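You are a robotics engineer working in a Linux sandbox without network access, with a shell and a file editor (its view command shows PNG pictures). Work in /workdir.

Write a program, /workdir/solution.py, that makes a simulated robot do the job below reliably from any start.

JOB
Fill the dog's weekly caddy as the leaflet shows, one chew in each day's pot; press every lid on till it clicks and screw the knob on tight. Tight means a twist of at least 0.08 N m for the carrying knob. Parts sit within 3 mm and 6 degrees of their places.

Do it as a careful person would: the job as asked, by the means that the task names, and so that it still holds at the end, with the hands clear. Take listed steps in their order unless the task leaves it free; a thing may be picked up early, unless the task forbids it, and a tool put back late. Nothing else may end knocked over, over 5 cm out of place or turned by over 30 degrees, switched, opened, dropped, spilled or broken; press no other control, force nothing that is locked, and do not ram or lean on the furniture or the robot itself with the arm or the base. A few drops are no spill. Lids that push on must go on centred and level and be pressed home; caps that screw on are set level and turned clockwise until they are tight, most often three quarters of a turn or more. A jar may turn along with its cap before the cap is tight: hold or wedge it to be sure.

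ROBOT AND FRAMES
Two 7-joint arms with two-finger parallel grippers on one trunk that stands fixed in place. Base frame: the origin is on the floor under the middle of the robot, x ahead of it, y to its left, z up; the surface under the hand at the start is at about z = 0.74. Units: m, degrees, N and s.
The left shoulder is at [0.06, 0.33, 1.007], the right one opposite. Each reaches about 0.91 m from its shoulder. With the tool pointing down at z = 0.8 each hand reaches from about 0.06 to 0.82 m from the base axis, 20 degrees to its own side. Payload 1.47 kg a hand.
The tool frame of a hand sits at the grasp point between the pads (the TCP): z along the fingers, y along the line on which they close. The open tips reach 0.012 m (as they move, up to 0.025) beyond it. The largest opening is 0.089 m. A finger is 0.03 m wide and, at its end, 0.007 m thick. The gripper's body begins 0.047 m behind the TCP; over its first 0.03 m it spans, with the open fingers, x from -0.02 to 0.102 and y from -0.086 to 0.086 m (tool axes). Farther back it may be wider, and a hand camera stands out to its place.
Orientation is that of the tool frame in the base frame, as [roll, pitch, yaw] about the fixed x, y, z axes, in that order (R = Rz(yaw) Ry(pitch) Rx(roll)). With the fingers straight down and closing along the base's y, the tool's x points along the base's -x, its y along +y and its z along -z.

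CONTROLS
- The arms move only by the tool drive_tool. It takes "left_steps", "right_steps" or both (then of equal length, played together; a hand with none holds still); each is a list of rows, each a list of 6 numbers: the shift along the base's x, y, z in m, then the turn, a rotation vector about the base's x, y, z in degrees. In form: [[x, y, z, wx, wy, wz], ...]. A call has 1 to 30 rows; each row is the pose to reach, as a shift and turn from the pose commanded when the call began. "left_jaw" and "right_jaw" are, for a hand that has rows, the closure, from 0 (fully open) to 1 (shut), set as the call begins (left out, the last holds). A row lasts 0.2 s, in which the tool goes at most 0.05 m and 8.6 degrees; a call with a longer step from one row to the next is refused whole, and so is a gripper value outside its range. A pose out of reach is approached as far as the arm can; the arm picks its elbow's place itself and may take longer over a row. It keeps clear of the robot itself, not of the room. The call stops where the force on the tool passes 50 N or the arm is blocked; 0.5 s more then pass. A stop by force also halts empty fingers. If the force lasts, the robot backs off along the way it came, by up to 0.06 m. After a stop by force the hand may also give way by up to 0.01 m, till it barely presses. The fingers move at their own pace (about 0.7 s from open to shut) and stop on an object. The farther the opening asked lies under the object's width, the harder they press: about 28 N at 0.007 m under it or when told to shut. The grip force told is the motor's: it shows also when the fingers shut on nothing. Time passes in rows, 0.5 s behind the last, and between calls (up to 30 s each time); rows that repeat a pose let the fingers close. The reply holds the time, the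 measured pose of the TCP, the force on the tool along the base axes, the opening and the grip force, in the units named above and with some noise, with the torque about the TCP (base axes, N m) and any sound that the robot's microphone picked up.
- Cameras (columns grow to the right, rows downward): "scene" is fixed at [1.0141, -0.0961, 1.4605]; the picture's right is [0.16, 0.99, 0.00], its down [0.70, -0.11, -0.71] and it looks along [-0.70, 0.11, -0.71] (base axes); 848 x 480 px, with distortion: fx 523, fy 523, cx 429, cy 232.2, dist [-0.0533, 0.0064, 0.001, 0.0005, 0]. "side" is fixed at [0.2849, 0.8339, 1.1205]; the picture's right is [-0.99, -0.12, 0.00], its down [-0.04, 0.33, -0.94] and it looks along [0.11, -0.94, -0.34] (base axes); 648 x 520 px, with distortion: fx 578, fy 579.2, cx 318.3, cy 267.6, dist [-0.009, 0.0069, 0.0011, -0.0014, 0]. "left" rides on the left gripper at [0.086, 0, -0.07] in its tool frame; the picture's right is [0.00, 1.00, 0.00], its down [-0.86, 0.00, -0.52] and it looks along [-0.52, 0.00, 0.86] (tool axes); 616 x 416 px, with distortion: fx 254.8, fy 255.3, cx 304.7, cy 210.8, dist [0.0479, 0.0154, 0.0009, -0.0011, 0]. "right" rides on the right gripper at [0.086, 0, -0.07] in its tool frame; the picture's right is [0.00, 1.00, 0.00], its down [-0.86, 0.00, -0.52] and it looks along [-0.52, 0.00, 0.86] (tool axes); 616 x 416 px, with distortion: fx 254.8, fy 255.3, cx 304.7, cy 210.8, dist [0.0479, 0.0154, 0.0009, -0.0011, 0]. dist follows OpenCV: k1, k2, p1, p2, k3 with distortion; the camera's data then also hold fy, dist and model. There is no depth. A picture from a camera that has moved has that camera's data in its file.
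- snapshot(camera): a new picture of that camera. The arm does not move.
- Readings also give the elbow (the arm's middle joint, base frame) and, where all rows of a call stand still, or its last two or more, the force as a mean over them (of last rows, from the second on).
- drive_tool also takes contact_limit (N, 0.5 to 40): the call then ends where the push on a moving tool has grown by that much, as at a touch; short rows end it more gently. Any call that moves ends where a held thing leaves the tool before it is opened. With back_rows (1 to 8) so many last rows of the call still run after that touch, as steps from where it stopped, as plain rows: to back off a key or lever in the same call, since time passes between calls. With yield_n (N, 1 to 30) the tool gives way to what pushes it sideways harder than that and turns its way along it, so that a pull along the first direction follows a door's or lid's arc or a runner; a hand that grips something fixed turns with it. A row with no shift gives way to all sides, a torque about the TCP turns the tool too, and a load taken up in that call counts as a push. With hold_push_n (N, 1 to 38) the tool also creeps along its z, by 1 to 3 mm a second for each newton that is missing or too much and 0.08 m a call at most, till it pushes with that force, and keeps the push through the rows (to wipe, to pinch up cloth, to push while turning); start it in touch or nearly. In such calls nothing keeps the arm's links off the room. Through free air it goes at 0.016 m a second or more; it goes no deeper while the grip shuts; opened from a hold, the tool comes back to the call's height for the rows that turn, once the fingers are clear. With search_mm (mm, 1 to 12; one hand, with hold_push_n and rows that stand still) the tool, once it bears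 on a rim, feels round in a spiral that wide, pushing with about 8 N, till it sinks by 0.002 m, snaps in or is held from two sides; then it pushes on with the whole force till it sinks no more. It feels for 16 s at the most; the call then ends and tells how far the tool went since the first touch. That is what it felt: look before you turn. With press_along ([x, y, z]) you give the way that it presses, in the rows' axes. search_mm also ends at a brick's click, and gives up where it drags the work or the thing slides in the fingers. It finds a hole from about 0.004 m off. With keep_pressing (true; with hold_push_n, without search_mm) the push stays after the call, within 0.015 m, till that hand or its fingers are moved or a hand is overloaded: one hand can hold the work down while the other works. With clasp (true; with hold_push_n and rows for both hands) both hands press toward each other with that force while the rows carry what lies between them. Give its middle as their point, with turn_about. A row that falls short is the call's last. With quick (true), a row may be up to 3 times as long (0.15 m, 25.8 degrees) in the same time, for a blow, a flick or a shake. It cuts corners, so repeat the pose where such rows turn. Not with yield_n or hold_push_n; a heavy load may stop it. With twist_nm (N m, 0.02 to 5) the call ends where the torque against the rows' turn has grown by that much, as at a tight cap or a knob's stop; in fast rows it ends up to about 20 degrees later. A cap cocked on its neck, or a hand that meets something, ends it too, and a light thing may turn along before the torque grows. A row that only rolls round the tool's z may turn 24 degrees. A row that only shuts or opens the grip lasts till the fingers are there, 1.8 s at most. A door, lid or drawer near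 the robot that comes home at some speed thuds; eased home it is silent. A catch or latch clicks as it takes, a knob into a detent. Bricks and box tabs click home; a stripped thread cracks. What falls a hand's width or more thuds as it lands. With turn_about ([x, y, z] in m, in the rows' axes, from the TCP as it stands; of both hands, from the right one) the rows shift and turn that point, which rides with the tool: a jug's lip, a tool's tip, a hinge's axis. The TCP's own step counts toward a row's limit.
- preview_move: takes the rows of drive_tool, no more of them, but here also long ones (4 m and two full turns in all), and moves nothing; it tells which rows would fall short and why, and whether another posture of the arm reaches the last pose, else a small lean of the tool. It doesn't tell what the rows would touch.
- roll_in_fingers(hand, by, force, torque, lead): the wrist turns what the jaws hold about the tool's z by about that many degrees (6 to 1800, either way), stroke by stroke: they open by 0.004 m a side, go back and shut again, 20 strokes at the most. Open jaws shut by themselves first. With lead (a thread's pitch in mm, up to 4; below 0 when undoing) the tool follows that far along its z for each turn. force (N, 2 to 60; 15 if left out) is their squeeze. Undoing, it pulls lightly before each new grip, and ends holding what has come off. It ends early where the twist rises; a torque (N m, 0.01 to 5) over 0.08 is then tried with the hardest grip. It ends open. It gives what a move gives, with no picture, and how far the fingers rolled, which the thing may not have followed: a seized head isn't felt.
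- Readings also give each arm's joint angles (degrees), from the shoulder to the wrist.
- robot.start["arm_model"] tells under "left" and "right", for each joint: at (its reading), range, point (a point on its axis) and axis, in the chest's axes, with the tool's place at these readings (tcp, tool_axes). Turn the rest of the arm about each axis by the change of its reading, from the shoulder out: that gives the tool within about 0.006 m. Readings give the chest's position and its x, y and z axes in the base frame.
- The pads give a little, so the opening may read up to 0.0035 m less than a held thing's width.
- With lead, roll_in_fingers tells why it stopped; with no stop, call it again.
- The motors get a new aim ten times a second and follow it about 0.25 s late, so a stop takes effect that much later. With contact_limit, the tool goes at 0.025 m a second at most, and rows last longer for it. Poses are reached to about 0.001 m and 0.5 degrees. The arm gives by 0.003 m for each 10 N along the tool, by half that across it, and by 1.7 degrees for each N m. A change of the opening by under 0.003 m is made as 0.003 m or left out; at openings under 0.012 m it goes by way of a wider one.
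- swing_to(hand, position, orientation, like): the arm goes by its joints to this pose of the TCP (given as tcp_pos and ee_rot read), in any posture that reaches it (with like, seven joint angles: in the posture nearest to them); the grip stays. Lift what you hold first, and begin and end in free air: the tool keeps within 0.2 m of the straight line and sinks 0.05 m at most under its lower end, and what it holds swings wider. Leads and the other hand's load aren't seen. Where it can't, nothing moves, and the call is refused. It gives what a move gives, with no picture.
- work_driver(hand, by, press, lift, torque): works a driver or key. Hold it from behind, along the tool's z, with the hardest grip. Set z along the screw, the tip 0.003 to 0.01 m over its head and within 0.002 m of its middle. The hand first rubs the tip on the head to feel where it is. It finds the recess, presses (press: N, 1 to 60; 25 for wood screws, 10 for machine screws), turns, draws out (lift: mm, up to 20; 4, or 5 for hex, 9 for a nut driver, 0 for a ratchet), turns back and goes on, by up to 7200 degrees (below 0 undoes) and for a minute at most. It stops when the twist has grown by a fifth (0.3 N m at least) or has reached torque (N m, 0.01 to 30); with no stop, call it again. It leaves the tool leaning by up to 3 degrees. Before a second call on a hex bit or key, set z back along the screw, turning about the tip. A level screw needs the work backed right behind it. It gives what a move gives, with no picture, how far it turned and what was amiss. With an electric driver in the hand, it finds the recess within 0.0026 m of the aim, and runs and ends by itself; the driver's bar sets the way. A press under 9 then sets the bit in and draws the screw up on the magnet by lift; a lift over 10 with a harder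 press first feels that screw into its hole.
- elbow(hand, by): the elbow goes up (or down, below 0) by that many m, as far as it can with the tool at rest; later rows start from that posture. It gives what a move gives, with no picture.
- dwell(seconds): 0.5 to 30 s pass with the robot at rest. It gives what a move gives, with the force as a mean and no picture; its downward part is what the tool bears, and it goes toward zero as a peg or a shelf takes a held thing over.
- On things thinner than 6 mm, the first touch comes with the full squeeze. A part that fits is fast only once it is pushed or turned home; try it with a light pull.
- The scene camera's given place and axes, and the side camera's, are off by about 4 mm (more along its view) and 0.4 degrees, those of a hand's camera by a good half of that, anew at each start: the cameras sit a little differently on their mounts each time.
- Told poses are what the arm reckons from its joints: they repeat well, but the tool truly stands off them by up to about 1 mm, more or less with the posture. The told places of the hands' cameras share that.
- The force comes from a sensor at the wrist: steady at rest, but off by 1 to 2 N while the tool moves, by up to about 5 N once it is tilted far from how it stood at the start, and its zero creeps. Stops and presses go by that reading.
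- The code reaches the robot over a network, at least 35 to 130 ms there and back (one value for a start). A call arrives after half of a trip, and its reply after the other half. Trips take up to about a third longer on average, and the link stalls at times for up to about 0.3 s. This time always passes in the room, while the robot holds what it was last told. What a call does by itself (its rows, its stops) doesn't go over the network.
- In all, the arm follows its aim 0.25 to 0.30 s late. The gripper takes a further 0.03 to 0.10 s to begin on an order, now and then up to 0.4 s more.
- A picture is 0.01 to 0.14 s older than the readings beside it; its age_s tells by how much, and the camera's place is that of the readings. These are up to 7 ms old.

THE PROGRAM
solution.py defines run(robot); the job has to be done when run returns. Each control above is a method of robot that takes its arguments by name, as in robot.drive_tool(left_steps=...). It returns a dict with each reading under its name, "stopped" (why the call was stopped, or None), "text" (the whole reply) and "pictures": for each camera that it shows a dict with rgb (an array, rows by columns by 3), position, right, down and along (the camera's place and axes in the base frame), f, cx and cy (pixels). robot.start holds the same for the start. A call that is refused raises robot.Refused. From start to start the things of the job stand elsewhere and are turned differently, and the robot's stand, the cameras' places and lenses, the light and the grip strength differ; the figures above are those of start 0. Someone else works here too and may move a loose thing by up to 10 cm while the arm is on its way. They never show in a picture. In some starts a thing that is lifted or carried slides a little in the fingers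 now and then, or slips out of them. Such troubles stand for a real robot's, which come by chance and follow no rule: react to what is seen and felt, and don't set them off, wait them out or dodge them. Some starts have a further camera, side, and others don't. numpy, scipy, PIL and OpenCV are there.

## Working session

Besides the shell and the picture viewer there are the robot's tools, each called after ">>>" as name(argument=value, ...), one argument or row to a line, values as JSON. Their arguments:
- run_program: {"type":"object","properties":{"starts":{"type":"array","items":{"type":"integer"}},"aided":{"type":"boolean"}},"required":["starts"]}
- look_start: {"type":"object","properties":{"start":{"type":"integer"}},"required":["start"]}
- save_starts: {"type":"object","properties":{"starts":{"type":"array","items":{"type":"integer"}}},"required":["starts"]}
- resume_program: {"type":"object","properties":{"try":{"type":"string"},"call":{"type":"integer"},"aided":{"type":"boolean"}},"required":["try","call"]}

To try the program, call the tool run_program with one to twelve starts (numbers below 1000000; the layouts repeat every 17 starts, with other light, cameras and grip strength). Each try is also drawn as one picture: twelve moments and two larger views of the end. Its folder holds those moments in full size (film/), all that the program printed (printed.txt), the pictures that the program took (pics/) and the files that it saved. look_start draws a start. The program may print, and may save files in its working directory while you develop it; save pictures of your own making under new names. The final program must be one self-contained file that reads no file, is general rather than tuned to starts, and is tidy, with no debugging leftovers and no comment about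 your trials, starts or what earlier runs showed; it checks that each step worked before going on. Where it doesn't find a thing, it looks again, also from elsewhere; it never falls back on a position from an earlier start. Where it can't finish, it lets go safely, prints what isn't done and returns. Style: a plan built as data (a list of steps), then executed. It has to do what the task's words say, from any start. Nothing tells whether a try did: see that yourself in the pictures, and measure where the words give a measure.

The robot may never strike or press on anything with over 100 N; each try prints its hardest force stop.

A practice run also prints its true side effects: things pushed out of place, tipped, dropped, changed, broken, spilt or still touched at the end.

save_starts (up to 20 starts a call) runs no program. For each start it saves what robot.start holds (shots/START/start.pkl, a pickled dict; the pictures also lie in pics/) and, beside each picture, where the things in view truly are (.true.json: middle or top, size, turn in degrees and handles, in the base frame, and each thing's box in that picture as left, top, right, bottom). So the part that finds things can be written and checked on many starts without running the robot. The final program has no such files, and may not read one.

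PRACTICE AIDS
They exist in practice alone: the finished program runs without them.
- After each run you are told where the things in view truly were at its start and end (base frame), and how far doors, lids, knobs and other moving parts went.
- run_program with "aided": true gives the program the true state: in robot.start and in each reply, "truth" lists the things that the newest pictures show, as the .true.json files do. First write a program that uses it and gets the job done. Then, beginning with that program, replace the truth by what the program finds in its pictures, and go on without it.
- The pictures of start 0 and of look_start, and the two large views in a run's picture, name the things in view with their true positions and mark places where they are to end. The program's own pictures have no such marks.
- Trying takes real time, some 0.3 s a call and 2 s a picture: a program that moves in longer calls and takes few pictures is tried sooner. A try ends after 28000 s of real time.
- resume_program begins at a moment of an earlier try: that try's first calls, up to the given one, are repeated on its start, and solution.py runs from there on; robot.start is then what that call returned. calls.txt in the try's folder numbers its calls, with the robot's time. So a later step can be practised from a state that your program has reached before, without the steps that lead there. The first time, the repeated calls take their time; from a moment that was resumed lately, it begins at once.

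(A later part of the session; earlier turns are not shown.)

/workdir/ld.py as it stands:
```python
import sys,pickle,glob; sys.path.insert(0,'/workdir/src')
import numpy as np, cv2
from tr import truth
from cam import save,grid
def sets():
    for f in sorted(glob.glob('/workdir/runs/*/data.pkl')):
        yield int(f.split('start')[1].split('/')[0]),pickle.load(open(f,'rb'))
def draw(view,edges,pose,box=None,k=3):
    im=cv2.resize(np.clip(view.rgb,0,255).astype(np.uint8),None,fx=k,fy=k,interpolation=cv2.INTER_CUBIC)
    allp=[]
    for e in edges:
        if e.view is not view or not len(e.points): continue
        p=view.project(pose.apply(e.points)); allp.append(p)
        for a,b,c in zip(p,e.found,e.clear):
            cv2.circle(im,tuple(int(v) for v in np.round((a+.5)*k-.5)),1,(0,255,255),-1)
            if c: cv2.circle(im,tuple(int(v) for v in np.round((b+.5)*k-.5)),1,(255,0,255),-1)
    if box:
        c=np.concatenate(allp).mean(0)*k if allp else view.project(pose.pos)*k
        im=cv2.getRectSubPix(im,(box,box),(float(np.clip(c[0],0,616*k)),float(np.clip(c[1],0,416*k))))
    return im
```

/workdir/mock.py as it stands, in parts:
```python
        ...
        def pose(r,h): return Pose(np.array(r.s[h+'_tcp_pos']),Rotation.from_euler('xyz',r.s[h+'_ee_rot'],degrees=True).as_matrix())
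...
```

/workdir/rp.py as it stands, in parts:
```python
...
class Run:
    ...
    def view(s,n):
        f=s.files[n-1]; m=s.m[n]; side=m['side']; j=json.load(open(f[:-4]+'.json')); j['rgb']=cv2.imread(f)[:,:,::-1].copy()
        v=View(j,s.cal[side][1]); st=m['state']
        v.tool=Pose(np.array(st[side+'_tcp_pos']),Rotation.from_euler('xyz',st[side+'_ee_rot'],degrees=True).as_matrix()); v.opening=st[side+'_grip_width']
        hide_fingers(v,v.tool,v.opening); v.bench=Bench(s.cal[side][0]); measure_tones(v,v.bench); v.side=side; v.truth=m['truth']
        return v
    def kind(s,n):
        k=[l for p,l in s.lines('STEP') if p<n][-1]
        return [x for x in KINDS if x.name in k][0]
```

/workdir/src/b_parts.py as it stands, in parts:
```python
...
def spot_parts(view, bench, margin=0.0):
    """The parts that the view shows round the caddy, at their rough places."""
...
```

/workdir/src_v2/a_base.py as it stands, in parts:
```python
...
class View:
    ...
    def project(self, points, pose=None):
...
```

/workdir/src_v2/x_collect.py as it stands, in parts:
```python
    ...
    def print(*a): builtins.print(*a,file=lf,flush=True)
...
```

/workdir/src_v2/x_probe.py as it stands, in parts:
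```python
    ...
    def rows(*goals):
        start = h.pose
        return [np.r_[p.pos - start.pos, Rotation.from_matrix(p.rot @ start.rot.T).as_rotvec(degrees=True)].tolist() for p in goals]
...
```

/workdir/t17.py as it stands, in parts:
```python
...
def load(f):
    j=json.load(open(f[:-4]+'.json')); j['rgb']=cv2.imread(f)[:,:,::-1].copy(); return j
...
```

```bash
cd /workdir && for s in 113 120; do echo == $s; grep -E "INJECT|on caddy|SETBACK|STEP|above|RESULT" runs/016_start$s/log.txt | cut -c1-330 | head -70; done
```

```text
== 113
[0 0s p0] STEP find the caddy and the parts
[31 73s p10] STEP put a joint chew in the Thu pot
[36 85s p11] above joint chew <[570.7, 151.6, 760.2] ax[0.0, 0.0] h-27.5> 0.9286 [err [-0.3, -0.4, 0.2] tilt 0 yaw -28]
[44 96s p12] INJECT joint chew at seat [58.7, 26.9, 125.4]
[46 98s p12] SETBACK put a joint chew in the Thu pot Setback('the joint chew has slipped out')
[48 100s p13] STEP put a probiotic chew in the Tue pot
[50 103s p14] above probiotic chew <[382.1, 135.7, 760.2] ax[0.0, 0.0] h-14.3> 1 [err [0.1, -0.3, 0.2] tilt 0 yaw 76]
[64 121s p17] STEP put a salmon chew in the Wed pot
[66 124s p18] above salmon chew <[549.9, 109.6, 760.2] ax[0.0, 0.0] h18.0> 1 [err [-0.1, -0.4, 0.2] tilt 0 yaw -162]
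[74 137s p19] INJECT salmon chew moving [-13.7, 68.5, 125.5]
[76 139s p19] SETBACK put a salmon chew in the Wed pot Setback('the salmon chew has slipped out')
[80 143s p21] on caddy [[[469.8, -26.1, 780.0] 0.988 [err [-0.2, -0.1, 2.0] tilt 90 yaw -149]]]
[83 150s p22] on caddy [[[469.8, -26.1, 780.0] 0.9907 [err [-0.2, -0.1, 2.0] tilt 90 yaw -149]]]
[86 157s p23] above salmon chew <[469.9, -25.7, 776.5] ax[0.0, 0.0] h28.4> 0.9615 [err [-0.1, 0.3, -1.5] tilt 90 yaw -149]
[99 182s p25] on caddy []
[102 189s p26] on caddy []
[104 191s p27] above salmon chew <[354.3, -81.2, 760.2] ax[0.0, 0.0] h0.6> 1 [err [0.3, -0.2, 0.2] tilt 90 yaw 6]
[118 211s p30] STEP press a lid on the Mon pot
[120 214s p31] above lid <[468.8, 111.6, 757.2] ax[0.0, 0.0] h0.0> 1 [err [-0.2, -0.4, -0.8] tilt 0 yaw -15]
[137 241s p33] RESULT Mon [snap]
[137 241s p33] STEP press a lid on the Tue pot
[139 244s p34] above lid <[339.9, 54.9, 757.2] ax[0.0, 0.0] h0.0> 1 [err [-0.1, -0.1, -0.8] tilt 0 yaw 16]
[147 256s p35] INJECT lid at seat [-39.8, 50.3, 124.6]
[149 258s p35] SETBACK press a lid on the Tue pot Setback('the lid has slipped out')
[151 259s p36] on caddy [[[455.1, 29.9, 797.2] 0.9676 [err [0.1, -0.1, 5.2] tilt 0 yaw 27]]]
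[154 266s p37] on caddy [[[455.1, 29.9, 797.2] 0.9669 [err [0.1, -0.1, 5.2] tilt 0 yaw 27]]]
[157 273s p38] above lid <[455.3, 29.7, 791.7] ax[0.0, 0.0] h0.0> 1 [err [0.3, -0.3, -0.3] tilt 0 yaw 27]
[174 302s p40] RESULT Tue [snap]
[174 302s p40] STEP press a lid on the Wed pot
[177 309s p41] above lid <[419.1, -156.9, 757.2] ax[0.0, 0.0] h0.0> 1 [err [0.1, 0.1, -0.8] tilt 0 yaw 171]
[195 339s p43] RESULT Wed [snap]
[195 339s p43] STEP press a lid on the Thu pot
[197 344s p44] above lid <[591.3, -232.4, 757.2] ax[0.0, 0.0] h0.0> 1 [err [0.3, 0.6, -0.8] tilt 0 yaw 57]
[205 357s p45] INJECT lid moving [-134.8, -1.3, 125.1]
[207 360s p45] SETBACK press a lid on the Thu pot Setback('the lid has slipped out')
[209 362s p46] on caddy [[[431.2, -44.4, 797.2] 0.999 [err [-1.8, -0.4, -4.8] tilt 6 yaw 31]]]
[212 368s p47] on caddy [[[429.2, -43.4, 797.2] 0.9945 [err [-3.8, 0.6, -4.8] tilt 6 yaw 31]] [[443.2, 0.6, 797.2] 0.6166 [err [11.2, 20.6, 6.2] tilt 0 yaw -29]]]
[215 376s p48] SETBACK press a lid on the Thu pot Setback('the lid is no longer where it was')
[217 378s p49] on caddy [[[431.2, -45.4, 797.2] 0.9985 [err [-1.8, -1.4, -4.8] tilt 6 yaw 31]]]
[220 384s p50] on caddy [[[428.2, -43.4, 797.2] 0.9946 [err [-4.8, 0.6, -4.8] tilt 6 yaw 31]] [[443.2, 0.6, 797.2] 0.6174 [err [11.2, 20.6, 6.2] tilt 0 yaw -29]]]
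[223 392s p51] SETBACK press a lid on the Thu pot Setback('the lid is no longer where it was')
[225 394s p52] on caddy [[[431.2, -45.4, 797.2] 0.9986 [err [-1.8, -1.4, -4.8] tilt 6 yaw 31]]]
[228 400s p53] on caddy [[[428.2, -43.4, 797.2] 0.9937 [err [-4.8, 0.6, -4.8] tilt 6 yaw 31]] [[443.2, 0.6, 797.2] 0.6181 [err [11.2, 20.6, 6.2] tilt 0 yaw -29]]]
[231 408s p54] SETBACK press a lid on the Thu pot Setback('the lid is no longer where it was')
[233 410s p55] on caddy [[[431.2, -45.4, 797.2] 0.9985 [err [-1.8, -1.4, -4.8] tilt 6 yaw 31]]]
[236 416s p56] on caddy [[[428.2, -44.4, 797.2] 0.9946 [err [-4.8, -0.4, -4.8] tilt 6 yaw 31]] [[443.2, 1.6, 797.2] 0.6165 [err [11.2, 21.6, 6.2] tilt 0 yaw -29]]]
[239 424s p57] SETBACK press a lid on the Thu pot Setback('the lid is no longer where it was')
[241 426s p58] on caddy [[[431.2, -45.4, 797.2] 0.9986 [err [-1.8, -1.4, -4.8] tilt 6 yaw 31]]]
[244 432s p59] on caddy [[[428.2, -43.4, 797.2] 0.9938 [err [-4.8, 0.6, -4.8] tilt 6 yaw 31]] [[444.2, 0.6, 797.2] 0.6152 [err [12.2, 20.6, 6.2] tilt 0 yaw -29]]]
[247 440s p60] SETBACK press a lid on the Thu pot Setback('the lid is no longer where it was')
[249 442s p61] on caddy [[[431.2, -45.4, 797.2] 0.9987 [err [-1.8, -1.4, -4.8] tilt 6 yaw 31]]]
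[252 449s p62] on caddy [[[428.2, -43.4, 797.2] 0.9938 [err [-4.8, 0.6, -4.8] tilt 6 yaw 31]] [[443.2, 0.6, 797.2] 0.6158 [err [11.2, 20.6, 6.2] tilt 0 yaw -29]]]
[255 456s p63] SETBACK press a lid on the Thu pot Setback('the lid is no longer where it was')
[257 458s p64] on caddy [[[431.2, -45.4, 797.2] 0.9986 [err [-1.8, -1.4, -4.8] tilt 6 yaw 31]]]
[260 465s p65] on caddy [[[428.2, -43.4, 797.2] 0.9933 [err [-4.8, 0.6, -4.8] tilt 6 yaw 31]] [[444.2, 0.6, 797.2] 0.6159 [err [12.2, 20.6, 6.2] tilt 0 yaw -29]]]
[263 472s p66] SETBACK press a lid on the Thu pot Setback('the lid is no longer where it was')
[263 472s p66] STEP press a lid on the Fri pot
[265 474s p67] above lid <[432.6, -43.7, 802.7] ax[0.0, 0.0] h0.0> 1 [err [-0.4, 0.3, 0.7] tilt 6 yaw 31]
[282 506s p69] RESULT Fri [snap]
[282 506s p69] STEP press a lid on the Sat pot
[284 509s p70] SETBACK press a lid on the Sat pot Setback('the lid is no longer where it was')
[286 511s p71] on caddy []
[289 518s p72] on caddy [[[444.5, 1.1, 797.2] 0.6183 [err [12.5, 21.1, 6.2] tilt 0 yaw -29]]]
[292 526s p73] SETBACK press a lid on the Sat pot Setback('the lid is no longer where it was')
[294 528s p74] on caddy []
[297 535s p75] on caddy [[[443.5, 1.1, 797.2] 0.6177 [err [11.5, 21.1, 6.2] tilt 0 yaw -29]]]
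[300 542s p76] SETBACK press a lid on the Sat pot Setback('the lid is no longer where it was')
[302 544s p77] on caddy []
[305 551s p78] on caddy [[[443.5, 0.1, 797.2] 0.6176 [err [11.5, 20.1, 6.2] tilt 0 yaw -29]]]
[308 558s p79] SETBACK press a lid on the Sat pot Setback('the lid is no longer where it was')
== 120
[0 0s p0] STEP find the caddy and the parts
[29 62s p10] STEP put a joint chew in the Thu pot
[31 65s p11] above joint chew <[295.8, -190.8, 760.2] ax[0.0, 0.0] h-9.1> 0.9048 [err [-1.2, 0.2, 0.2] tilt 0 yaw 83]
[33 68s p12] SETBACK put a joint chew in the Thu pot Setback('the joint chew has moved')
[38 75s p14] above joint chew <[337.0, -230.5, 760.2] ax[0.0, 0.0] h-6.8> 0.9615 [err [-1.0, 0.5, 0.2] tilt 0 yaw 85]
[46 87s p15] INJECT joint chew moving [7.1, 94.9, 124.2]
[48 90s p15] SETBACK put a joint chew in the Thu pot Setback('the joint chew has slipped out')
[52 94s p17] on caddy []
[55 101s p18] on caddy []
[58 108s p19] above joint chew <[313.4, 11.3, 760.2] ax[0.0, 0.0] h-36.6> 1 [err [-1.6, 0.3, 0.2] tilt 90 yaw 145]
[72 126s p22] STEP put a probiotic chew in the Tue pot
[77 138s p23] above probiotic chew <[253.2, 121.0, 760.2] ax[0.0, 0.0] h-2.3> 1 [err [-0.8, -0.0, 0.2] tilt 0 yaw 87]
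[85 153s p24] INJECT probiotic chew moving [5.3, -70.2, 125.2]
[87 156s p24] SETBACK put a probiotic chew in the Tue pot Setback('the probiotic chew has slipped out')
[91 160s p26] on caddy [[[446.2, -101.9, 780.0] 0.9945 [err [0.2, -0.9, 2.0] tilt 90 yaw 159]]]
[94 167s p27] on caddy [[[445.2, -101.9, 780.0] 0.9969 [err [-0.8, -0.9, 2.0] tilt 90 yaw 159]]]
[97 175s p28] above probiotic chew <[445.0, -101.1, 776.5] ax[0.0, 0.0] h67.2> 0.9615 [err [-1.0, -0.1, -1.5] tilt 90 yaw 159]
[101 182s p29] SETBACK put a probiotic chew in the Tue pot Setback('the fingers met something before they were round the probiotic chew')
[106 186s p31] on caddy [[[443.9, -102.0, 780.0] 0.9982 [err [-2.1, 0.0, 2.0] tilt 90 yaw 158]]]
[109 192s p32] on caddy [[[443.9, -102.0, 780.0] 0.9935 [err [-2.1, 0.0, 2.0] tilt 90 yaw 158]]]
[112 199s p33] above probiotic chew <[444.4, -101.4, 776.5] ax[0.0, 0.0] h-20.4> 0.8846 [err [-1.6, 0.6, -1.5] tilt 90 yaw 158]
[120 212s p36] SETBACK put a probiotic chew in the Tue pot Setback('the fingers met something before they were round the probiotic chew')
[125 216s p38] on caddy [[[444.3, -102.9, 780.0] 0.9978 [err [-0.7, -0.9, 2.0] tilt 90 yaw 158]]]
[128 223s p39] on caddy [[[443.3, -101.9, 780.0] 0.9935 [err [-1.7, 0.1, 2.0] tilt 90 yaw 158]]]
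[131 230s p40] above probiotic chew <[443.7, -102.0, 776.5] ax[0.0, 0.0] h-20.9> 0.9231 [err [-1.3, 0.0, -1.5] tilt 90 yaw 158]
[147 255s p44] on caddy []
[150 262s p45] on caddy []
[153 270s p46] above probiotic chew <[382.7, -210.7, 760.2] ax[0.0, 0.0] h-29.8> 1 [err [-1.3, 0.3, 0.2] tilt 90 yaw 150]
[167 288s p49] STEP put a salmon chew in the Sun pot
[169 291s p50] above salmon chew <[325.1, 86.0, 760.2] ax[0.0, 0.0] h6.5> 1 [err [-0.9, 0.0, 0.2] tilt 0 yaw -174]
[177 304s p51] INJECT salmon chew at seat [-40.3, -50.0, 124.1]
[179 307s p51] SETBACK put a salmon chew in the Sun pot Setback('the salmon chew has slipped out')
[181 308s p52] STEP press a lid on the Mon pot
[184 316s p53] above lid <[299.5, -112.5, 757.2] ax[0.0, 0.0] h0.0> 1 [err [-1.5, 0.5, -0.8] tilt 0 yaw 108]
[202 345s p55] RESULT Mon [snap]
[202 345s p55] STEP press a lid on the Tue pot
[204 347s p56] above lid <[428.9, -309.8, 757.2] ax[0.0, 0.0] h0.0> 1 [err [-1.1, 0.2, -0.8] tilt 0 yaw 90]
[212 362s p57] INJECT lid at seat [-39.0, 50.7, 124.3]
[214 365s p57] SETBACK press a lid on the Tue pot Setback('the lid has slipped out')
[216 368s p58] on caddy [[[403.1, -20.5, 797.2] 0.9725 [err [-0.9, 0.5, 5.2] tilt 0 yaw 129]] [[389.9, -48.4, 797.2] 0.6084 [err [9.9, 22.6, 6.2] tilt 0 yaw 138]]]
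[219 375s p59] on caddy []
[221 376s p60] SETBACK press a lid on the Tue pot Setback('the lid is no longer where it was')
[223 378s p61] on caddy []
[226 385s p62] on caddy [[[403.1, -20.5, 797.2] 0.9736 [err [-0.9, 0.5, 5.2] tilt 0 yaw 129]] [[391.9, -48.4, 797.2] 0.6107 [err [11.9, 22.6, 6.2] tilt 0 yaw 138]]]
[229 392s p63] SETBACK press a lid on the Tue pot Setback('the lid is no longer where it was')
[231 394s p64] on caddy []
[234 401s p65] on caddy [[[403.1, -20.5, 797.2] 0.9748 [err [-0.9, 0.5, 5.2] tilt 0 yaw 129]] [[389.9, -49.4, 797.2] 0.6091 [err [9.9, 21.6, 6.2] tilt 0 yaw 138]]]
[237 408s p66] SETBACK press a lid on the Tue pot Setback('the lid is no longer where it was')
[239 410s p67] on caddy []
[242 416s p68] on caddy [[[403.1, -20.5, 797.2] 0.971 [err [-0.9, 0.5, 5.2] tilt 0 yaw 129]] [[391.9, -48.4, 797.2] 0.6067 [err [11.9, 22.6, 6.2] tilt 0 yaw 138]]]
[245 424s p69] SETBACK press a lid on the Tue pot Setback('the lid is no longer where it was')
[247 425s p70] on caddy []
[250 432s p71] on caddy [[[403.1, -20.5, 797.2] 0.9754 [err [-0.9, 0.5, 5.2] tilt 0 yaw 129]] [[391.9, -47.4, 797.2] 0.6079 [err [11.9, 23.6, 6.2] tilt 0 yaw 138]]]
[253 439s p72] above lid <[402.4, -20.4, 791.7] ax[0.0, 0.0] h0.0> 1 [err [-1.6, 0.6, -0.3] tilt 0 yaw 129]
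[270 469s p74] RESULT Tue [snap]
[270 469s p74] STEP press a lid on the Wed pot
[272 472s p75] above lid <[490.9, -374.4, 757.2] ax[0.0, 0.0] h0.0> 1 [err [-1.1, 0.6, -0.8] tilt 0 yaw 2]
[290 503s p77] RESULT Wed [snap]
[290 503s p77] STEP press a lid on the Thu pot
[292 507s p78] above lid <[300.9, -365.4, 757.2] ax[0.0, 0.0] h0.0> 1 [err [-1.1, 0.6, -0.8] tilt 0 yaw 8]
[300 520s p79] INJECT lid at seat [58.0, 27.3, 125.0]
[302 522s p79] SETBACK press a lid on the Thu pot Setback('the lid has slipped out')
[304 524s p80] on caddy [[[499.7, -42.0, 797.2] 0.97 [err [-2.3, 1.0, 5.2] tilt 0 yaw 47]]]
[307 531s p81] on caddy [[[500.7, -43.0, 797.2] 0.9632 [err [-1.3, -0.0, 5.2] tilt 0 yaw 47]] [[390.6, -47.7, 797.2] 0.6095 [err [10.6, 22.3, 6.2] tilt 0 yaw 138]]]
[310 538s p82] SETBACK press a lid on the Thu pot Setback('the lid is no longer where it was')
[312 540s p83] on caddy [[[500.7, -42.0, 797.2] 0.9756 [err [-1.3, 1.0, 5.2] tilt 0 yaw 47]] [[481.7, -25.0, 797.2] 0.6007 [err [-20.3, 18.0, 5.2] tilt 0 yaw 47]]]
[315 546s p84] on caddy [[[500.7, -43.0, 797.2] 0.9603 [err [-1.3, -0.0, 5.2] tilt 0 yaw 47]] [[391.6, -47.7, 797.2] 0.6098 [err [11.6, 22.3, 6.2] tilt 0 yaw 138]]]
[318 554s p85] SETBACK press a lid on the Thu pot Setback('the lid is no longer where it was')
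[320 556s p86] on caddy [[[500.7, -42.0, 797.2] 0.9712 [err [-1.3, 1.0, 5.2] tilt 0 yaw 47]]]
[323 562s p87] on caddy [[[500.7, -43.0, 797.2] 0.9642 [err [-1.3, -0.0, 5.2] tilt 0 yaw 47]] [[391.6, -46.7, 797.2] 0.6088 [err [11.6, 23.3, 6.2] tilt 0 yaw 138]]]
```

```bash
cd /workdir && cat > t21.py <<'E'
import re,glob,ast,collections
import numpy as np
for d in sorted(glob.glob('runs/016_*')):
    step=None; rows=collections.Counter()
    for l in open(d+'/log.txt'):
        if '] STEP' in l: step='lid' if 'lid' in l else 'knob' if 'knob' in l else 'chew'
        if '] on caddy' in l:
            for m in re.finditer(r'\[\[([-\d., ]+)\] ([\d.]+) (?:\[err \[([-\d., ]+)\] tilt (\d+)|None)',l):
                e=np.linalg.norm(ast.literal_eval(m[3])[:2]) if m[3] else 999
                rows[(step,round(float(m[2])/0.05)*5,'ok' if e<9 else 'FALSE', m[4] if e<9 else '')]+=1
    print(d[-3:],sorted(rows.items()))
E
python3 t21.py | cut -c1-700; for s in 105 106 107 110 111 114 116 119; do echo == $s; grep -E "INJECT|SETBACK" runs/016_start$s/log.txt | sed -E 's/^\[[0-9]+ [0-9]+s p([0-9]+)\] /p\1 /; s/Setback//; s/SETBACK/S/' | awk '{k=$0; sub(/^p[0-9]+ /,"",k); if(k==last){n++} else {if(last!="")print first, (n>1?"x" n:""); first=$0; last=k; n=1}} END{print first,(n>1?"x" n:"")}' | cut -c1-170; done
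```

```text
105 [(('knob', 100, 'ok', '0'), 2), (('lid', 60, 'FALSE', ''), 29), (('lid', 95, 'ok', '0'), 2)]
106 [(('knob', 95, 'ok', '180'), 10), (('lid', 60, 'FALSE', ''), 17), (('lid', 65, 'FALSE', ''), 1), (('lid', 95, 'ok', '0'), 1), (('lid', 95, 'ok', '20'), 6), (('lid', 100, 'ok', '20'), 7)]
107 [(('knob', 100, 'ok', '0'), 2), (('lid', 60, 'FALSE', ''), 28), (('lid', 75, 'FALSE', ''), 3), (('lid', 80, 'FALSE', ''), 25), (('lid', 85, 'ok', '45'), 1), (('lid', 90, 'ok', '45'), 1), (('lid', 100, 'ok', '4'), 56)]
110 [(('lid', 60, 'FALSE', ''), 5), (('lid', 65, 'FALSE', ''), 35), (('lid', 65, 'ok', '126'), 1), (('lid', 65, 'ok', '134'), 3), (('lid', 70, 'FALSE', ''), 12), (('lid', 70, 'ok', '126'), 3), (('lid', 70, 'ok', '134'), 6), (('lid', 70, 'ok', '135'), 2), (('lid', 70, 'ok', '145'), 7), (('lid', 75, 'ok', '126'), 10), (('lid', 75, 'ok', '130'), 6), (('lid', 75, 'ok', '144'), 5), (('lid', 75, 'ok', '145'), 21), (('lid', 80, 'ok', '126'), 16), (('lid', 80, 'ok', '130'), 6), (('lid', 80, 'ok', '144'), 2), (('lid', 85, 'ok', '144'), 1), (('lid', 85, 'ok', '145'), 18), (('lid', 90, 'ok', '144'), 2)]
111 [(('knob', 55, 'FALSE', ''), 7), (('knob', 95, 'FALSE', ''), 7), (('knob', 95, 'ok', '0'), 7), (('lid', 60, 'FALSE', ''), 25), (('lid', 65, 'FALSE', ''), 3), (('lid', 70, 'FALSE', ''), 21), (('lid', 75, 'FALSE', ''), 11), (('lid', 75, 'ok', '120'), 13), (('lid', 80, 'FALSE', ''), 21), (('lid', 80, 'ok', '120'), 11), (('lid', 100, 'ok', '0'), 1)]
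113 [(('chew', 100, 'ok', '90'), 2), (('knob', 100, 'ok', '0'), 2), (('lid', 60, 'FALSE', ''), 21), (('lid', 95, 'ok', '0'), 2), (('lid', 100, 'ok', '6'), 14)]
114 [(('chew', 85, 'ok', '90'), 1), (('chew', 90, 'ok', '90'), 1), (('chew', 95, 'ok', '90'), 4), (('lid', 60, 'FALSE', ''), 35), (('lid', 70, 'ok', '47'), 6), (('lid', 75, 'ok', '143'), 14), (('lid', 75, 'ok', '47'), 1), (('lid', 90, 'ok', '143'), 12), (('lid', 95, 'ok', '143'), 2)]
116 [(('chew', 100, 'ok', '0'), 6), (('knob', 75, 'FALSE', ''), 1), (('knob', 80, 'FALSE', ''), 3), (('lid', 60, 'FALSE', ''), 25), (('lid', 75, 'ok', '0'), 1), (('lid', 100, 'ok', '0'), 1), (('lid', 100, 'ok', '5'), 14)]
119 [(('chew', 95, 'ok', '0'), 8), (('chew', 100, 'ok', '0'), 4), (('knob', 100, 'ok', '0'), 2), (('lid', 60, 'FALSE', ''), 29), (('lid', 65, 'FALSE', ''), 14), (('lid', 100, 'ok', '0'), 1)]
120 [(('chew', 100, 'ok', '90'), 6), (('knob', 100, 'ok', '0'), 8), (('lid', 60, 'FALSE', ''), 25), (('lid', 95, 'ok', '0'), 32), (('lid', 100, 'ok', '0'), 2)]
== 105
p12 INJECT joint chew moving [104.3, 57.8, 125.7] 
p12 S put a joint chew in the Thu pot ('the joint chew has slipped out') 
p22 INJECT joint chew moving [-21.2, 20.9, 125.4] 
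p22 S put a joint chew in the Sat pot ('the joint chew has slipped out') 
p31 INJECT probiotic chew at seat [-39.6, 49.4, 124.4] 
p31 S put a probiotic chew in the Tue pot ('the probiotic chew has slipped out') 
p35 S press a lid on the Mon pot ('the lid has slid in the fingers') 
p37 INJECT lid at seat [-64.3, 0.0, 125.5] 
p37 S press a lid on the Mon pot ('the lid has slipped out') 
p47 INJECT lid moving [3.0, -58.0, 124.9] 
p47 S press a lid on the Wed pot ('the lid has slipped out') 
p57 INJECT lid moving [18.3, 38.9, 124.8] 
p57 S press a lid on the Fri pot ('the lid has slipped out') 
p60 S press a lid on the Fri pot ('the lid is no longer where it was') x7
p79 S press a lid on the Sat pot ('the lid is no longer where it was') x8
p101 S press a lid on the Sun pot ('the lid is no longer where it was') x8
p126 INJECT knob at seat [-0.6, -1.6, 137.1] 
p126 S screw the knob on tight ('the knob has slipped out') 
p130 S screw the knob on tight ('the knob has fallen onto the stud') 
== 106
p12 INJECT joint chew at seat [57.1, 28.0, 124.8] 
p12 S put a joint chew in the Thu pot ('the joint chew has slipped out') 
p20 INJECT salmon chew at seat [-39.9, -49.9, 125.0] 
p20 S put a salmon chew in the Sun pot ('the salmon chew has slipped out') 
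p26 INJECT lid at seat [-40.3, 49.5, 125.1] 
p26 S press a lid on the Tue pot ('the lid has slipped out') 
p36 INJECT lid moving [59.5, 10.1, 124.7] 
p36 S press a lid on the Thu pot ('the lid has slipped out') 
p39 S press a lid on the Thu pot ('the lid is no longer where it was') x7
p65 INJECT lid moving [29.9, 37.1, 126.2] 
p65 S press a lid on the Sun pot ('the lid has slipped out') 
p68 S press a lid on the Sun pot ('the lid is no longer where it was') x7
p87 S screw the knob on tight ('the knob is no longer where it was') 
p89 INJECT knob moving [-29.4, 15.1, 137.2] 
p89 S screw the knob on tight ('the knob has slipped out') 
p98 INJECT knob moving [-79.4, -81.4, 137.3] 
p98 S screw the knob on tight ('the knob has slipped out') 
p101 S screw the knob on tight ('the left hand has no way to grip the knob') 
p104 S screw the knob on tight ('the right hand has no way to grip the knob') 
p107 S screw the knob on tight ('the knob is no longer where it was') x3
== 107
p12 INJECT joint chew moving [46.5, 68.7, 124.8] 
p12 S put a joint chew in the Mon pot ('the joint chew has slipped out') 
p22 INJECT joint chew at seat [14.7, -62.5, 125.1] 
p22 S put a joint chew in the Sat pot ('the joint chew has slipped out') 
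p32 INJECT lid moving [28.5, 25.7, 124.8] 
p32 S press a lid on the Tue pot ('the lid has slipped out') 
p46 INJECT lid moving [6.6, -13.4, 125.3] 
p46 S press a lid on the Thu pot ('the lid has slipped out') 
p49 S press a lid on the Thu pot ('the lid is no longer where it was') x7
p68 S press a lid on the Fri pot ('the lid is no longer where it was') x8
p90 S press a lid on the Sat pot ('the lid is no longer where it was') x8
p112 S press a lid on the Sun pot ('the lid is no longer where it was') x8
p135 INJECT knob at seat [-0.5, 0.6, 137.2] 
p135 S screw the knob on tight ('the knob has slipped out') 
p139 S screw the knob on tight ('the knob has fallen onto the stud') 
== 110
p12 S put a joint chew in the Mon pot ('the joint chew has moved') 
p15 INJECT joint chew moving [-115.7, -8.3, 125.0] 
p15 S put a joint chew in the Mon pot ('the joint chew has slipped out') 
p25 INJECT joint chew moving [11.5, 2.5, 124.5] 
p25 S put a joint chew in the Thu pot ('the joint chew has slipped out') 
p34 INJECT salmon chew moving [-5.1, 45.1, 124.4] 
p34 S put a salmon chew in the Sun pot ('the salmon chew has slipped out') 
p44 S press a lid on the Mon pot ('the lid did not go onto its seat') 
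p46 INJECT lid moving [26.3, 31.0, 125.6] 
p46 S press a lid on the Mon pot ('the lid has slipped out') 
p51 S press a lid on the Mon pot ('the lid did not go onto its seat') x2
p60 INJECT lid at seat [-64.5, 0.6, 125.0] 
p60 S press a lid on the Mon pot ('the lid has slipped out') 
p66 S press a lid on the Mon pot ('the right hand fell short of its goal') 
p71 S press a lid on the Mon pot ('the lid did not go onto its seat') 
p75 INJECT lid moving [1.7, -51.6, 125.4] 
p75 S press a lid on the Mon pot ('the lid has slipped out') 
p78 S press a lid on the Tue pot ('the lid did not go onto its seat') 
p82 S press a lid on the Tue pot ('the right hand has no way to grip the lid') x2
p88 S press a lid on the Tue pot ('the left hand has no way to grip the lid') x2
p97 S press a lid on the Tue pot ('the lid did not go onto its seat') x3
p116 S press a lid on the Fri pot ('the lid did not go onto its seat') 
p119 S press a lid on the Fri pot ('the right hand has no way to grip the lid') x3
p129 S press a lid on the Fri pot ('the lid has moved') 
p132 S press a lid on the Fri pot ('the right hand has no way to grip the lid') 
p137 S press a lid on the Fri pot ('the lid did not go onto its seat') 
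p140 S press a lid on the Fri pot ('the right hand has no way to grip the lid') 
p141 S press a lid on the Sat pot ('the lid is no longer where it was') 
p144 S press a lid on the Sat pot ('the left hand has no way to grip the lid') 
p147 S press a lid on the Sat pot ('the right hand has no way to grip the lid') x4
p159 S press a lid on the Sat pot ('the lid is no longer where it was') 
p162 S press a lid on the Sat pot ('the right hand has no way to grip the lid') 
p163 S press a lid on the Sun pot ('the right hand has no way to grip the lid') 
p166 S press a lid on the Sun pot ('the lid is no longer where it was') 
p169 S press a lid on the Sun pot ('the right hand fell short of its goal') 
p172 S press a lid on the Sun pot ('the right hand has no way to grip the lid') 
p176 S press a lid on the Sun pot ('the lid has moved') x2
p183 S press a lid on the Sun pot ('the right hand has no way to grip the lid') 
p186 S press a lid on the Sun pot ('the left hand has no way to grip the lid') 
p188 INJECT knob moving [16.7, 82.9, 137.8] 
p188 S screw the knob on tight ('the knob has slipped out') 
p191 S screw the knob on tight ('the knob is no longer where it was') x7
== 111
p12 INJECT joint chew at seat [-63.3, 0.1, 126.2] 
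p12 S put a joint chew in the Mon pot ('the joint chew has slipped out') 
p20 INJECT probiotic chew moving [-47.8, -46.3, 125.4] 
p20 S put a probiotic chew in the Tue pot ('the probiotic chew has slipped out') 
p32 INJECT lid at seat [-39.7, 49.6, 124.6] 
p32 S press a lid on the Tue pot ('the lid has slipped out') 
p42 INJECT lid moving [-16.3, -52.1, 125.0] 
p42 S press a lid on the Thu pot ('the lid has slipped out') 
p45 S press a lid on the Thu pot ('the right hand has no way to grip the lid') x3
p54 S press a lid on the Thu pot ('the left hand has no way to grip the lid') 
p57 S press a lid on the Thu pot ('the lid is no longer where it was') x3
p64 S press a lid on the Fri pot ('the left hand has no way to grip the lid') 
p67 S press a lid on the Fri pot ('the lid is no longer where it was') x4
p79 S press a lid on the Fri pot ('the left hand has no way to grip the lid') x3
p86 S press a lid on the Sat pot ('the lid is no longer where it was') x8
p109 S press a lid on the Sun pot ('the lid has moved') 
p112 S press a lid on the Sun pot ('the lid is no longer where it was') x7
p134 INJECT knob at seat [-0.3, -0.4, 137.6] 
p134 S screw the knob on tight ('the knob has slipped out') 
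p137 S screw the knob on tight ('the knob is no longer where it was') x7
== 114
p12 INJECT joint chew moving [4.2, 23.9, 124.3] 
p12 S put a joint chew in the Thu pot ('the joint chew has slipped out') 
p22 INJECT joint chew moving [18.4, 117.2, 125.8] 
p22 S put a joint chew in the Sat pot ('the joint chew has slipped out') 
p26 S put a joint chew in the Sat pot ('the left hand has no way to grip the joint chew') 
p30 S put a joint chew in the Sat pot ('the right hand has no way to grip the joint chew') 
p39 S put a probiotic chew in the Tue pot ('the fingers missed the probiotic chew') 
p42 INJECT probiotic chew at seat [-39.4, 50.9, 125.6] 
p42 S put a probiotic chew in the Tue pot ('the probiotic chew has slipped out') 
p48 INJECT lid moving [-72.4, 88.5, 124.9] 
p48 S press a lid on the Tue pot ('the lid has slipped out') 
p56 INJECT lid moving [12.7, -121.0, 124.8] 
p56 S press a lid on the Wed pot ('the lid has slipped out') 
p59 S press a lid on the Wed pot ('the lid is no longer where it was') x7
p80 S press a lid on the Thu pot ('the lid has slid in the fingers') 
p83 S press a lid on the Thu pot ('the lid is no longer where it was') x7
p104 S press a lid on the Fri pot ('the lid did not go onto its seat') 
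p107 S press a lid on the Fri pot ('the lid is no longer where it was') x7
p127 INJECT lid moving [-5.1, -58.1, 125.6] 
p127 S press a lid on the Sat pot ('the lid has slipped out') 
p130 S press a lid on the Sat pot ('the right hand has no way to grip the lid') 
p133 S press a lid on the Sat pot ('the lid is no longer where it was') x6
p149 S press a lid on the Sun pot ('the left hand has no way to grip the lid') 
p152 S press a lid on the Sun pot ('the lid is no longer where it was') x7
p171 S screw the knob on tight ('the knob is no longer where it was') x2
p174 INJECT knob moving [-25.8, 39.7, 137.2] 
p174 S screw the knob on tight ('the knob has slipped out') 
p177 S screw the knob on tight ('the knob is no longer where it was') x5
== 116
p12 INJECT joint chew moving [-2.1, -3.3, 124.2] 
p12 S put a joint chew in the Mon pot ('the joint chew has slipped out') 
p17 S put a joint chew in the Mon pot ('the fingers missed the joint chew') 
p29 INJECT joint chew moving [-90.1, -76.0, 124.9] 
p29 S put a joint chew in the Sat pot ('the joint chew has slipped out') 
p38 INJECT salmon chew moving [-69.0, -81.2, 125.4] 
p38 S put a salmon chew in the Wed pot ('the salmon chew has slipped out') 
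p42 S put a salmon chew in the Wed pot ('the left hand has no way to grip the salmon chew') 
p46 S put a salmon chew in the Wed pot ('the right hand has no way to grip the salmon chew') 
p58 INJECT lid moving [64.0, -74.1, 124.2] 
p58 S press a lid on the Tue pot ('the lid has slipped out') 
p68 INJECT lid moving [79.4, -88.3, 125.0] 
p68 S press a lid on the Thu pot ('the lid has slipped out') 
p71 S press a lid on the Thu pot ('the lid is no longer where it was') x7
p97 INJECT lid moving [2.7, 68.9, 125.4] 
p97 S press a lid on the Sun pot ('the lid has slipped out') 
p100 S press a lid on the Sun pot ('the lid is no longer where it was') x7
p120 INJECT knob moving [-10.3, 89.7, 138.1] 
p120 S screw the knob on tight ('the knob has slipped out') 
p123 S screw the knob on tight ('the left hand has no way to grip the knob') x4
p135 S screw the knob on tight ('the knob is no longer where it was') 
p138 S screw the knob on tight ('the left hand has no way to grip the knob') 
p141 S screw the knob on tight ('the knob is no longer where it was') 
== 119
p12 S put a joint chew in the Mon pot ('the fingers missed the joint chew') 
p15 INJECT joint chew moving [-24.6, -49.2, 125.0] 
p15 S put a joint chew in the Mon pot ('the joint chew has slipped out') 
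p22 S put a joint chew in the Mon pot ('the fingers missed the joint chew') x5
p51 INJECT probiotic chew at seat [-39.3, 50.2, 124.7] 
p51 S put a probiotic chew in the Tue pot ('the probiotic chew has slipped out') 
p61 INJECT lid moving [47.4, -61.8, 125.6] 
p61 S press a lid on the Tue pot ('the lid has slipped out') 
p71 INJECT lid moving [-77.8, -28.0, 124.5] 
p71 S press a lid on the Thu pot ('the lid has slipped out') 
p83 INJECT lid moving [-18.2, -99.4, 125.1] 
p83 S press a lid on the Sat pot ('the lid has slipped out') 
p86 S press a lid on the Sat pot ('the lid is no longer where it was') x7
p105 S press a lid on the Sun pot ('the lid is no longer where it was') x8
p129 INJECT knob at seat [0.2, 0.3, 137.3] 
p129 S screw the knob on tight ('the knob has slipped out') 
p133 S screw the knob on tight ('the knob has fallen onto the stud') 
```

```bash
cd /workdir && for s in 106 110 111 114 116 120; do echo == $s; awk '/STEP screw/{f=1} f' runs/016_start$s/log.txt | grep -vE "refit|NOTE" | cut -c1-260 | head -14; grep -m1 calibrated runs/016_start$s/log.txt | cut -c1-80; done; python3 - <<'E'
import json,collections
t=json.load(open('/workdir/shots/0/pics/000_scene.true.json'))
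t=t if isinstance(t,list) else t.get('things',t)
print(collections.Counter(x['name'].rstrip(' 0123456789') for x in t))
E
```

```text
== 106
[341 665s p86] STEP screw the knob on tight
[343 668s p87] SETBACK screw the knob on tight Setback('the knob is no longer where it was')
[346 677s p88] above knob <[380.9, 50.0, 755.0] ax[0.0, 0.0] h0.0> 0.9062 [err [-0.1, -1.0, 0.0] tilt 0 yaw 58]
[348 681s p89] hover knob <[381.0, 50.0, 755.0] ax[0.0, 0.0] h0.0> 0.7955 [err [-0.0, -1.0, 0.0] tilt 0 yaw 58]
[348 681s p89] grip left True 0.01718 <[381.0, 50.0, 780.9] ax[0.0, 0.0] h-45.0> <[594.1, 29.5, 852.4] ax[0.0, 0.0] h-27.6> 176.1 181.8
[351 688s p89] closed 0.0331 26.8 [0.2 -0.2 -0.3] <[-0.7, 0.0, 26.1] ax[0.0, -0.0] h-44.9>
[354 694s p89] INJECT knob moving [-29.4, 15.1, 137.2]
[356 696s p89] SETBACK screw the knob on tight Setback('the knob has slipped out')
[358 700s p90] on caddy []
[361 706s p91] on caddy []
[364 715s p92] above knob <[407.2, -55.3, 767.2] ax[4.4, 70.6] h0.4> 0.9434 [err [0.2, -1.3, -0.8] tilt 70 yaw 3]
[367 725s p93] hover knob <[407.1, -55.2, 768.2] ax[4.4, 70.2] h8.1> 0.9636 [err [0.1, -1.2, 0.2] tilt 70 yaw 3]
[367 725s p93] grip right False 7.123 <[409.4, -37.3, 786.7] ax[-5.3, -42.4] h-89.2> <[445.8, -75.8, 789.8] ax[-24.6, 12.5] h-27.5> 48.6 119.2
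[370 731s p93] closed 0.0336 27.1 [-1.3 0.7 0.1] <[1.1, -0.0, 25.6] ax[-28.1, 0.0] h-117.0>
[18 50s p5] calibrated left <[594.6, 29.1, 740.0] ax[0.0, 0.0] h-0.1> <[1.5, -0.
== 110
[709 1418s p186] STEP screw the knob on tight
[712 1427s p187] above knob <[390.3, -101.0, 766.7] ax[0.0, 0.0] h0.0> 0.9683 [err [-0.7, 1.0, -0.3] tilt 0 yaw -126]
[714 1429s p188] hover knob <[390.2, -101.2, 766.7] ax[0.0, 0.0] h0.0> 0.9091 [err [-0.8, 0.8, -0.3] tilt 0 yaw -126]
[714 1429s p188] grip right True 0.004059 <[390.2, -101.2, 792.6] ax[0.0, 0.0] h135.0> <[544.4, -118.0, 852.4] ax[0.0, 0.0] h125.3> 280.3 281.6
[717 1434s p188] closed 0.0331 18.7 [1 -0.3 -0.6] <[-0.2, 0.0, 25.9] ax[0.2, -0.0] h135.0>
[720 1439s p188] INJECT knob moving [16.7, 82.9, 137.8]
[722 1442s p188] SETBACK screw the knob on tight Setback('the knob has slipped out')
[724 1443s p189] on caddy []
[727 1450s p190] on caddy []
[730 1458s p191] SETBACK screw the knob on tight Setback('the knob is no longer where it was')
[732 1460s p192] on caddy []
[735 1467s p193] on caddy []
[738 1475s p194] SETBACK screw the knob on tight Setback('the knob is no longer where it was')
[740 1478s p195] on caddy []
[16 39s p5] calibrated left <[545.0, -118.9, 740.0] ax[0.0, 0.0] h-0.0> <[-0.5, 
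== 111
[419 761s p130] STEP screw the knob on tight
[421 763s p131] above knob <[597.8, 184.7, 764.7] ax[-3.0, 27.5] h-8.6> 0.9744 [err [0.8, -1.3, -2.3] tilt 0 yaw 161]
[423 766s p132] hover knob <[596.5, 189.2, 764.9] ax[2.5, -17.7] h10.0> 0.8113 [err [-0.5, 3.2, -2.1] tilt 0 yaw 161]
[425 770s p133] hover knob <[596.5, 186.6, 766.7] ax[0.0, 0.0] h0.0> 0.6415 [err [-0.5, 0.6, -0.3] tilt 0 yaw 161]
[427 773s p134] hover knob <[596.7, 186.7, 766.7] ax[0.0, 0.0] h0.0> 0.6792 [err [-0.3, 0.7, -0.3] tilt 0 yaw 161]
[427 773s p134] grip left True 0.01843 <[596.7, 186.7, 792.6] ax[0.0, 0.0] h-60.0> <[545.0, -19.9, 852.4] ax[0.0, 0.0] h-74.8> 135 141
[430 778s p134] closed 0.0336 21.7 [0.9 0 1.1] <[-0.2, -0.0, 26.4] ax[0.1, -0.0] h-59.7>
[433 783s p134] INJECT knob at seat [-0.3, -0.4, 137.6]
[435 785s p134] SETBACK screw the knob on tight Setback('the knob has slipped out')
[437 787s p135] on caddy [[[548.0, -10.9, 797.2] 0.9465 [err [3.0, 9.1, -29.8] tilt 0 yaw 151]] [[600.9, 7.3, 797.2] 0.5614 [err [55.9, 27.3, -29.8] tilt 0 yaw 151]]]
[440 794s p136] on caddy [[[543.0, -27.9, 797.2] 0.9517 [err [-2.0, -7.9, -29.8] tilt 0 yaw 151]]]
[443 802s p137] SETBACK screw the knob on tight Setback('the knob is no longer where it was')
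[445 803s p138] on caddy [[[548.0, -10.9, 797.2] 0.9516 [err [3.0, 9.1, -29.8] tilt 0 yaw 151]] [[600.9, 7.3, 797.2] 0.57 [err [55.9, 27.3, -29.8] tilt 0 yaw 151]]]
[448 810s p139] on caddy [[[543.0, -27.9, 797.2] 0.948 [err [-2.0, -7.9, -29.8] tilt 0 yaw 151]]]
[18 49s p5] calibrated left <[545.0, -19.7, 740.0] ax[0.0, 0.0] h0.1> <[0.1, -2.
== 114
[572 1071s p170] STEP screw the knob on tight
[574 1074s p171] SETBACK screw the knob on tight Setback('the knob is no longer where it was')
[576 1075s p172] SETBACK screw the knob on tight Setback('the knob is no longer where it was')
[578 1077s p173] above knob <[379.8, -14.4, 755.0] ax[0.0, 0.0] h0.0> 0.9333 [err [-1.2, 0.6, 0.0] tilt 0 yaw 114]
[580 1079s p174] hover knob <[379.8, -14.4, 755.0] ax[0.0, 0.0] h0.0> 0.8605 [err [-1.2, 0.6, 0.0] tilt 0 yaw 114]
[580 1079s p174] grip left True 0.00673 <[379.8, -14.4, 780.9] ax[0.0, 0.0] h-150.0> <[592.9, 32.0, 852.4] ax[0.0, 0.0] h-134.3> 77.11 74.94
[583 1084s p174] closed 0.0336 19.4 [-0.2 0.1 -0.1] <[-0.1, 0.0, 26.3] ax[0.4, 0.0] h-150.1>
[586 1090s p174] INJECT knob moving [-25.8, 39.7, 137.2]
[588 1092s p174] SETBACK screw the knob on tight Setback('the knob has slipped out')
[590 1094s p175] on caddy []
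[593 1100s p176] on caddy []
[596 1108s p177] SETBACK screw the knob on tight Setback('the knob is no longer where it was')
[598 1110s p178] on caddy []
[601 1117s p179] on caddy []
[18 49s p5] calibrated left <[594.2, 31.0, 740.0] ax[0.0, 0.0] h0.1> <[-0.8, -1.
== 116
[451 847s p118] STEP screw the knob on tight
[453 849s p119] above knob <[414.9, -82.9, 766.7] ax[0.0, 0.0] h0.0> 0.9194 [err [-0.1, 0.1, -0.3] tilt 0 yaw -127]
[455 852s p120] hover knob <[414.9, -82.9, 766.7] ax[0.0, 0.0] h0.0> 0.8864 [err [-0.1, 0.1, -0.3] tilt 0 yaw -127]
[455 852s p120] grip right True 0.00519 <[414.9, -82.9, 792.6] ax[0.0, 0.0] h135.0> <[594.4, 30.2, 852.4] ax[0.0, 0.0] h135.8> 280.1 281.8
[458 858s p120] closed 0.0333 18.9 [-0.4 -0.6 0.4] <[0.1, -0.0, 26.6] ax[0.1, 0.0] h135.0>
[461 863s p120] INJECT knob moving [-10.3, 89.7, 138.1]
[463 866s p120] SETBACK screw the knob on tight Setback('the knob has slipped out')
[465 868s p121] on caddy []
[468 875s p122] on caddy []
[471 882s p123] above knob <[636.0, 161.4, 767.5] ax[38.9, -46.2] h30.7> 0.9149 [err [0.0, 3.4, -0.5] tilt 70 yaw 81]
[471 882s p123] SETBACK screw the knob on tight Setback('the left hand has no way to grip the knob')
[473 885s p124] on caddy [[[623.5, 134.2, 797.2] 0.7992 [err [-12.5, -23.8, 29.2] tilt 70 yaw 81]]]
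[476 892s p125] on caddy []
[479 900s p126] above knob <[636.3, 161.9, 765.7] ax[39.1, -45.6] h29.8> 0.8108 [err [0.3, 3.9, -2.3] tilt 70 yaw 81]
[18 51s p5] calibrated left <[594.6, 32.5, 740.0] ax[0.0, 0.0] h-0.1> <[-0.5, 0.
== 120
[466 842s p131] STEP screw the knob on tight
[469 849s p132] above knob <[457.7, 162.9, 766.7] ax[0.0, 0.0] h0.0> 0.7797 [err [-1.3, -0.1, -0.3] tilt 0 yaw 123]
[471 852s p133] hover knob <[457.7, 163.0, 766.7] ax[0.0, 0.0] h0.0> 0.7966 [err [-1.3, -0.0, -0.3] tilt 0 yaw 123]
[471 852s p133] grip left True 0.02018 <[457.7, 163.0, 792.6] ax[0.0, 0.0] h-120.0> <[443.2, -70.3, 852.4] ax[0.0, 0.0] h-150.2> 82.77 76.06
[474 858s p133] closed 0.0331 27.5 [-0.4 0.2 0.6] <[0.4, -0.0, 26.2] ax[-0.2, 0.0] h-120.0>
[477 863s p133] INJECT knob moving [90.2, -57.6, 137.5]
[479 867s p133] SETBACK screw the knob on tight Setback('the knob has slipped out')
[481 868s p134] on caddy [[[467.1, -80.4, 797.2] 0.9841 [err [-1.9, -0.4, 12.2] tilt 0 yaw 93]]]
[484 875s p135] on caddy [[[468.1, -79.4, 797.2] 0.9798 [err [-0.9, 0.6, 12.2] tilt 0 yaw 93]]]
[487 883s p136] above knob <[467.5, -79.8, 783.0] ax[0.0, 0.0] h0.0> 0.9138 [err [-1.5, 0.2, -2.0] tilt 0 yaw 93]
[490 891s p137] hover knob <[467.6, -79.6, 783.0] ax[0.0, 0.0] h0.0> 0.9167 [err [-1.4, 0.4, -2.0] tilt 0 yaw 93]
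[490 891s p137] grip right False 10.02 <[458.9, -77.3, 808.9] ax[0.0, 0.0] h-15.0> <[395.7, -225.1, 792.6] ax[0.0, 0.0] h-30.2> 132.6 132.4
[492 897s p137] SETBACK screw the knob on tight Setback('the fingers met something before they were round the knob')
[495 900s p138] on caddy [[[467.7, -80.3, 797.2] 0.9803 [err [-1.3, -0.3, 12.2] tilt 0 yaw 93]]]
[16 40s p5] calibrated left <[444.0, -69.8, 740.0] ax[0.0, 0.0] h0.0> <[1.3, -2.
Counter({'window lid': 7, 'joint chew': 3, 'probiotic chew': 2, 'salmon chew': 2, 'carrying knob': 1, 'weekly chew caddy': 1})
```

```bash
cd /workdir && cat > t22.py <<'E'
import sys
from rp import *
r=Run(sys.argv[1]); ims=[]
for n in map(int,sys.argv[2].split(',')):
    v=r.view(n); im=v.rgb.astype(np.uint8)[:,:,::-1].copy()
    ps=spot_parts(v,v.bench,float(sys.argv[3]) if len(sys.argv)>3 else 0)
    print(n,v.side,np.round(v.pose.pos,3),[(p.kind.name[:5],np.round(p.pose.pos[:2]*1000).tolist(),round(float(p.score),2)) for p in ps if p.score>0.4], 'TRUE',[(t['name'][:8],t['centre'],t['tilt']) for t in v.truth if 'knob' in t['name']])
    for p in ps:
        if p.score>0.4:
            u=v.project(p.pose.pos).astype(int); cv2.putText(im,f"{p.kind.name[0]}{p.score:.2f}",(int(u[0]),int(u[1])),0,0.45,(0,255,255),1)
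    cv2.putText(im,str(n),(5,20),0,0.6,(0,0,255),2); ims.append(im)
while len(ims)%2: ims.append(ims[0]*0)
cv2.imwrite('v/a.png',np.vstack([np.hstack(ims[i:i+2]) for i in range(0,len(ims),2)]))
E
cat lib.py | head -20; python3 t22.py 016_start110 189,190,191,194
```

```text
from ld import *
import time
for f in ('a_base','b_fit','b_parts','c_hand','d_grips'): exec(compile(open(f'/workdir/src/{f}.py').read(),f,'exec'))
def toolof(v):
    Rc=np.array([[0,1,0],[-0.8572,0,-0.5149],[-0.5149,0,0.8572]]).T
    return v.told@Pose(CAMERA_AT,Rotation.from_matrix(Rc).as_matrix()).inverse()
189 right [ 0.533 -0.091  0.992] [('lid', [485.0, -263.0], 0.61)] TRUE [('carrying', [0.725, -0.135, 0.756], 70)]
190 right [ 0.556 -0.144  0.991] [('joint', [298.0, -125.0], 0.48), ('probi', [439.0, 17.0], 0.96), ('knob', [296.0, -55.0], 0.54)] TRUE [('carrying', [0.725, -0.135, 0.756], 70)]
191 right [ 0.279 -0.048  0.933] [('probi', [441.0, 19.0], 0.95)] TRUE [('carrying', [0.725, -0.135, 0.756], 70)]
194 right [ 0.281 -0.05   0.933] [('probi', [439.0, 19.0], 0.95)] TRUE [('carrying', [0.725, -0.135, 0.756], 70)]
```

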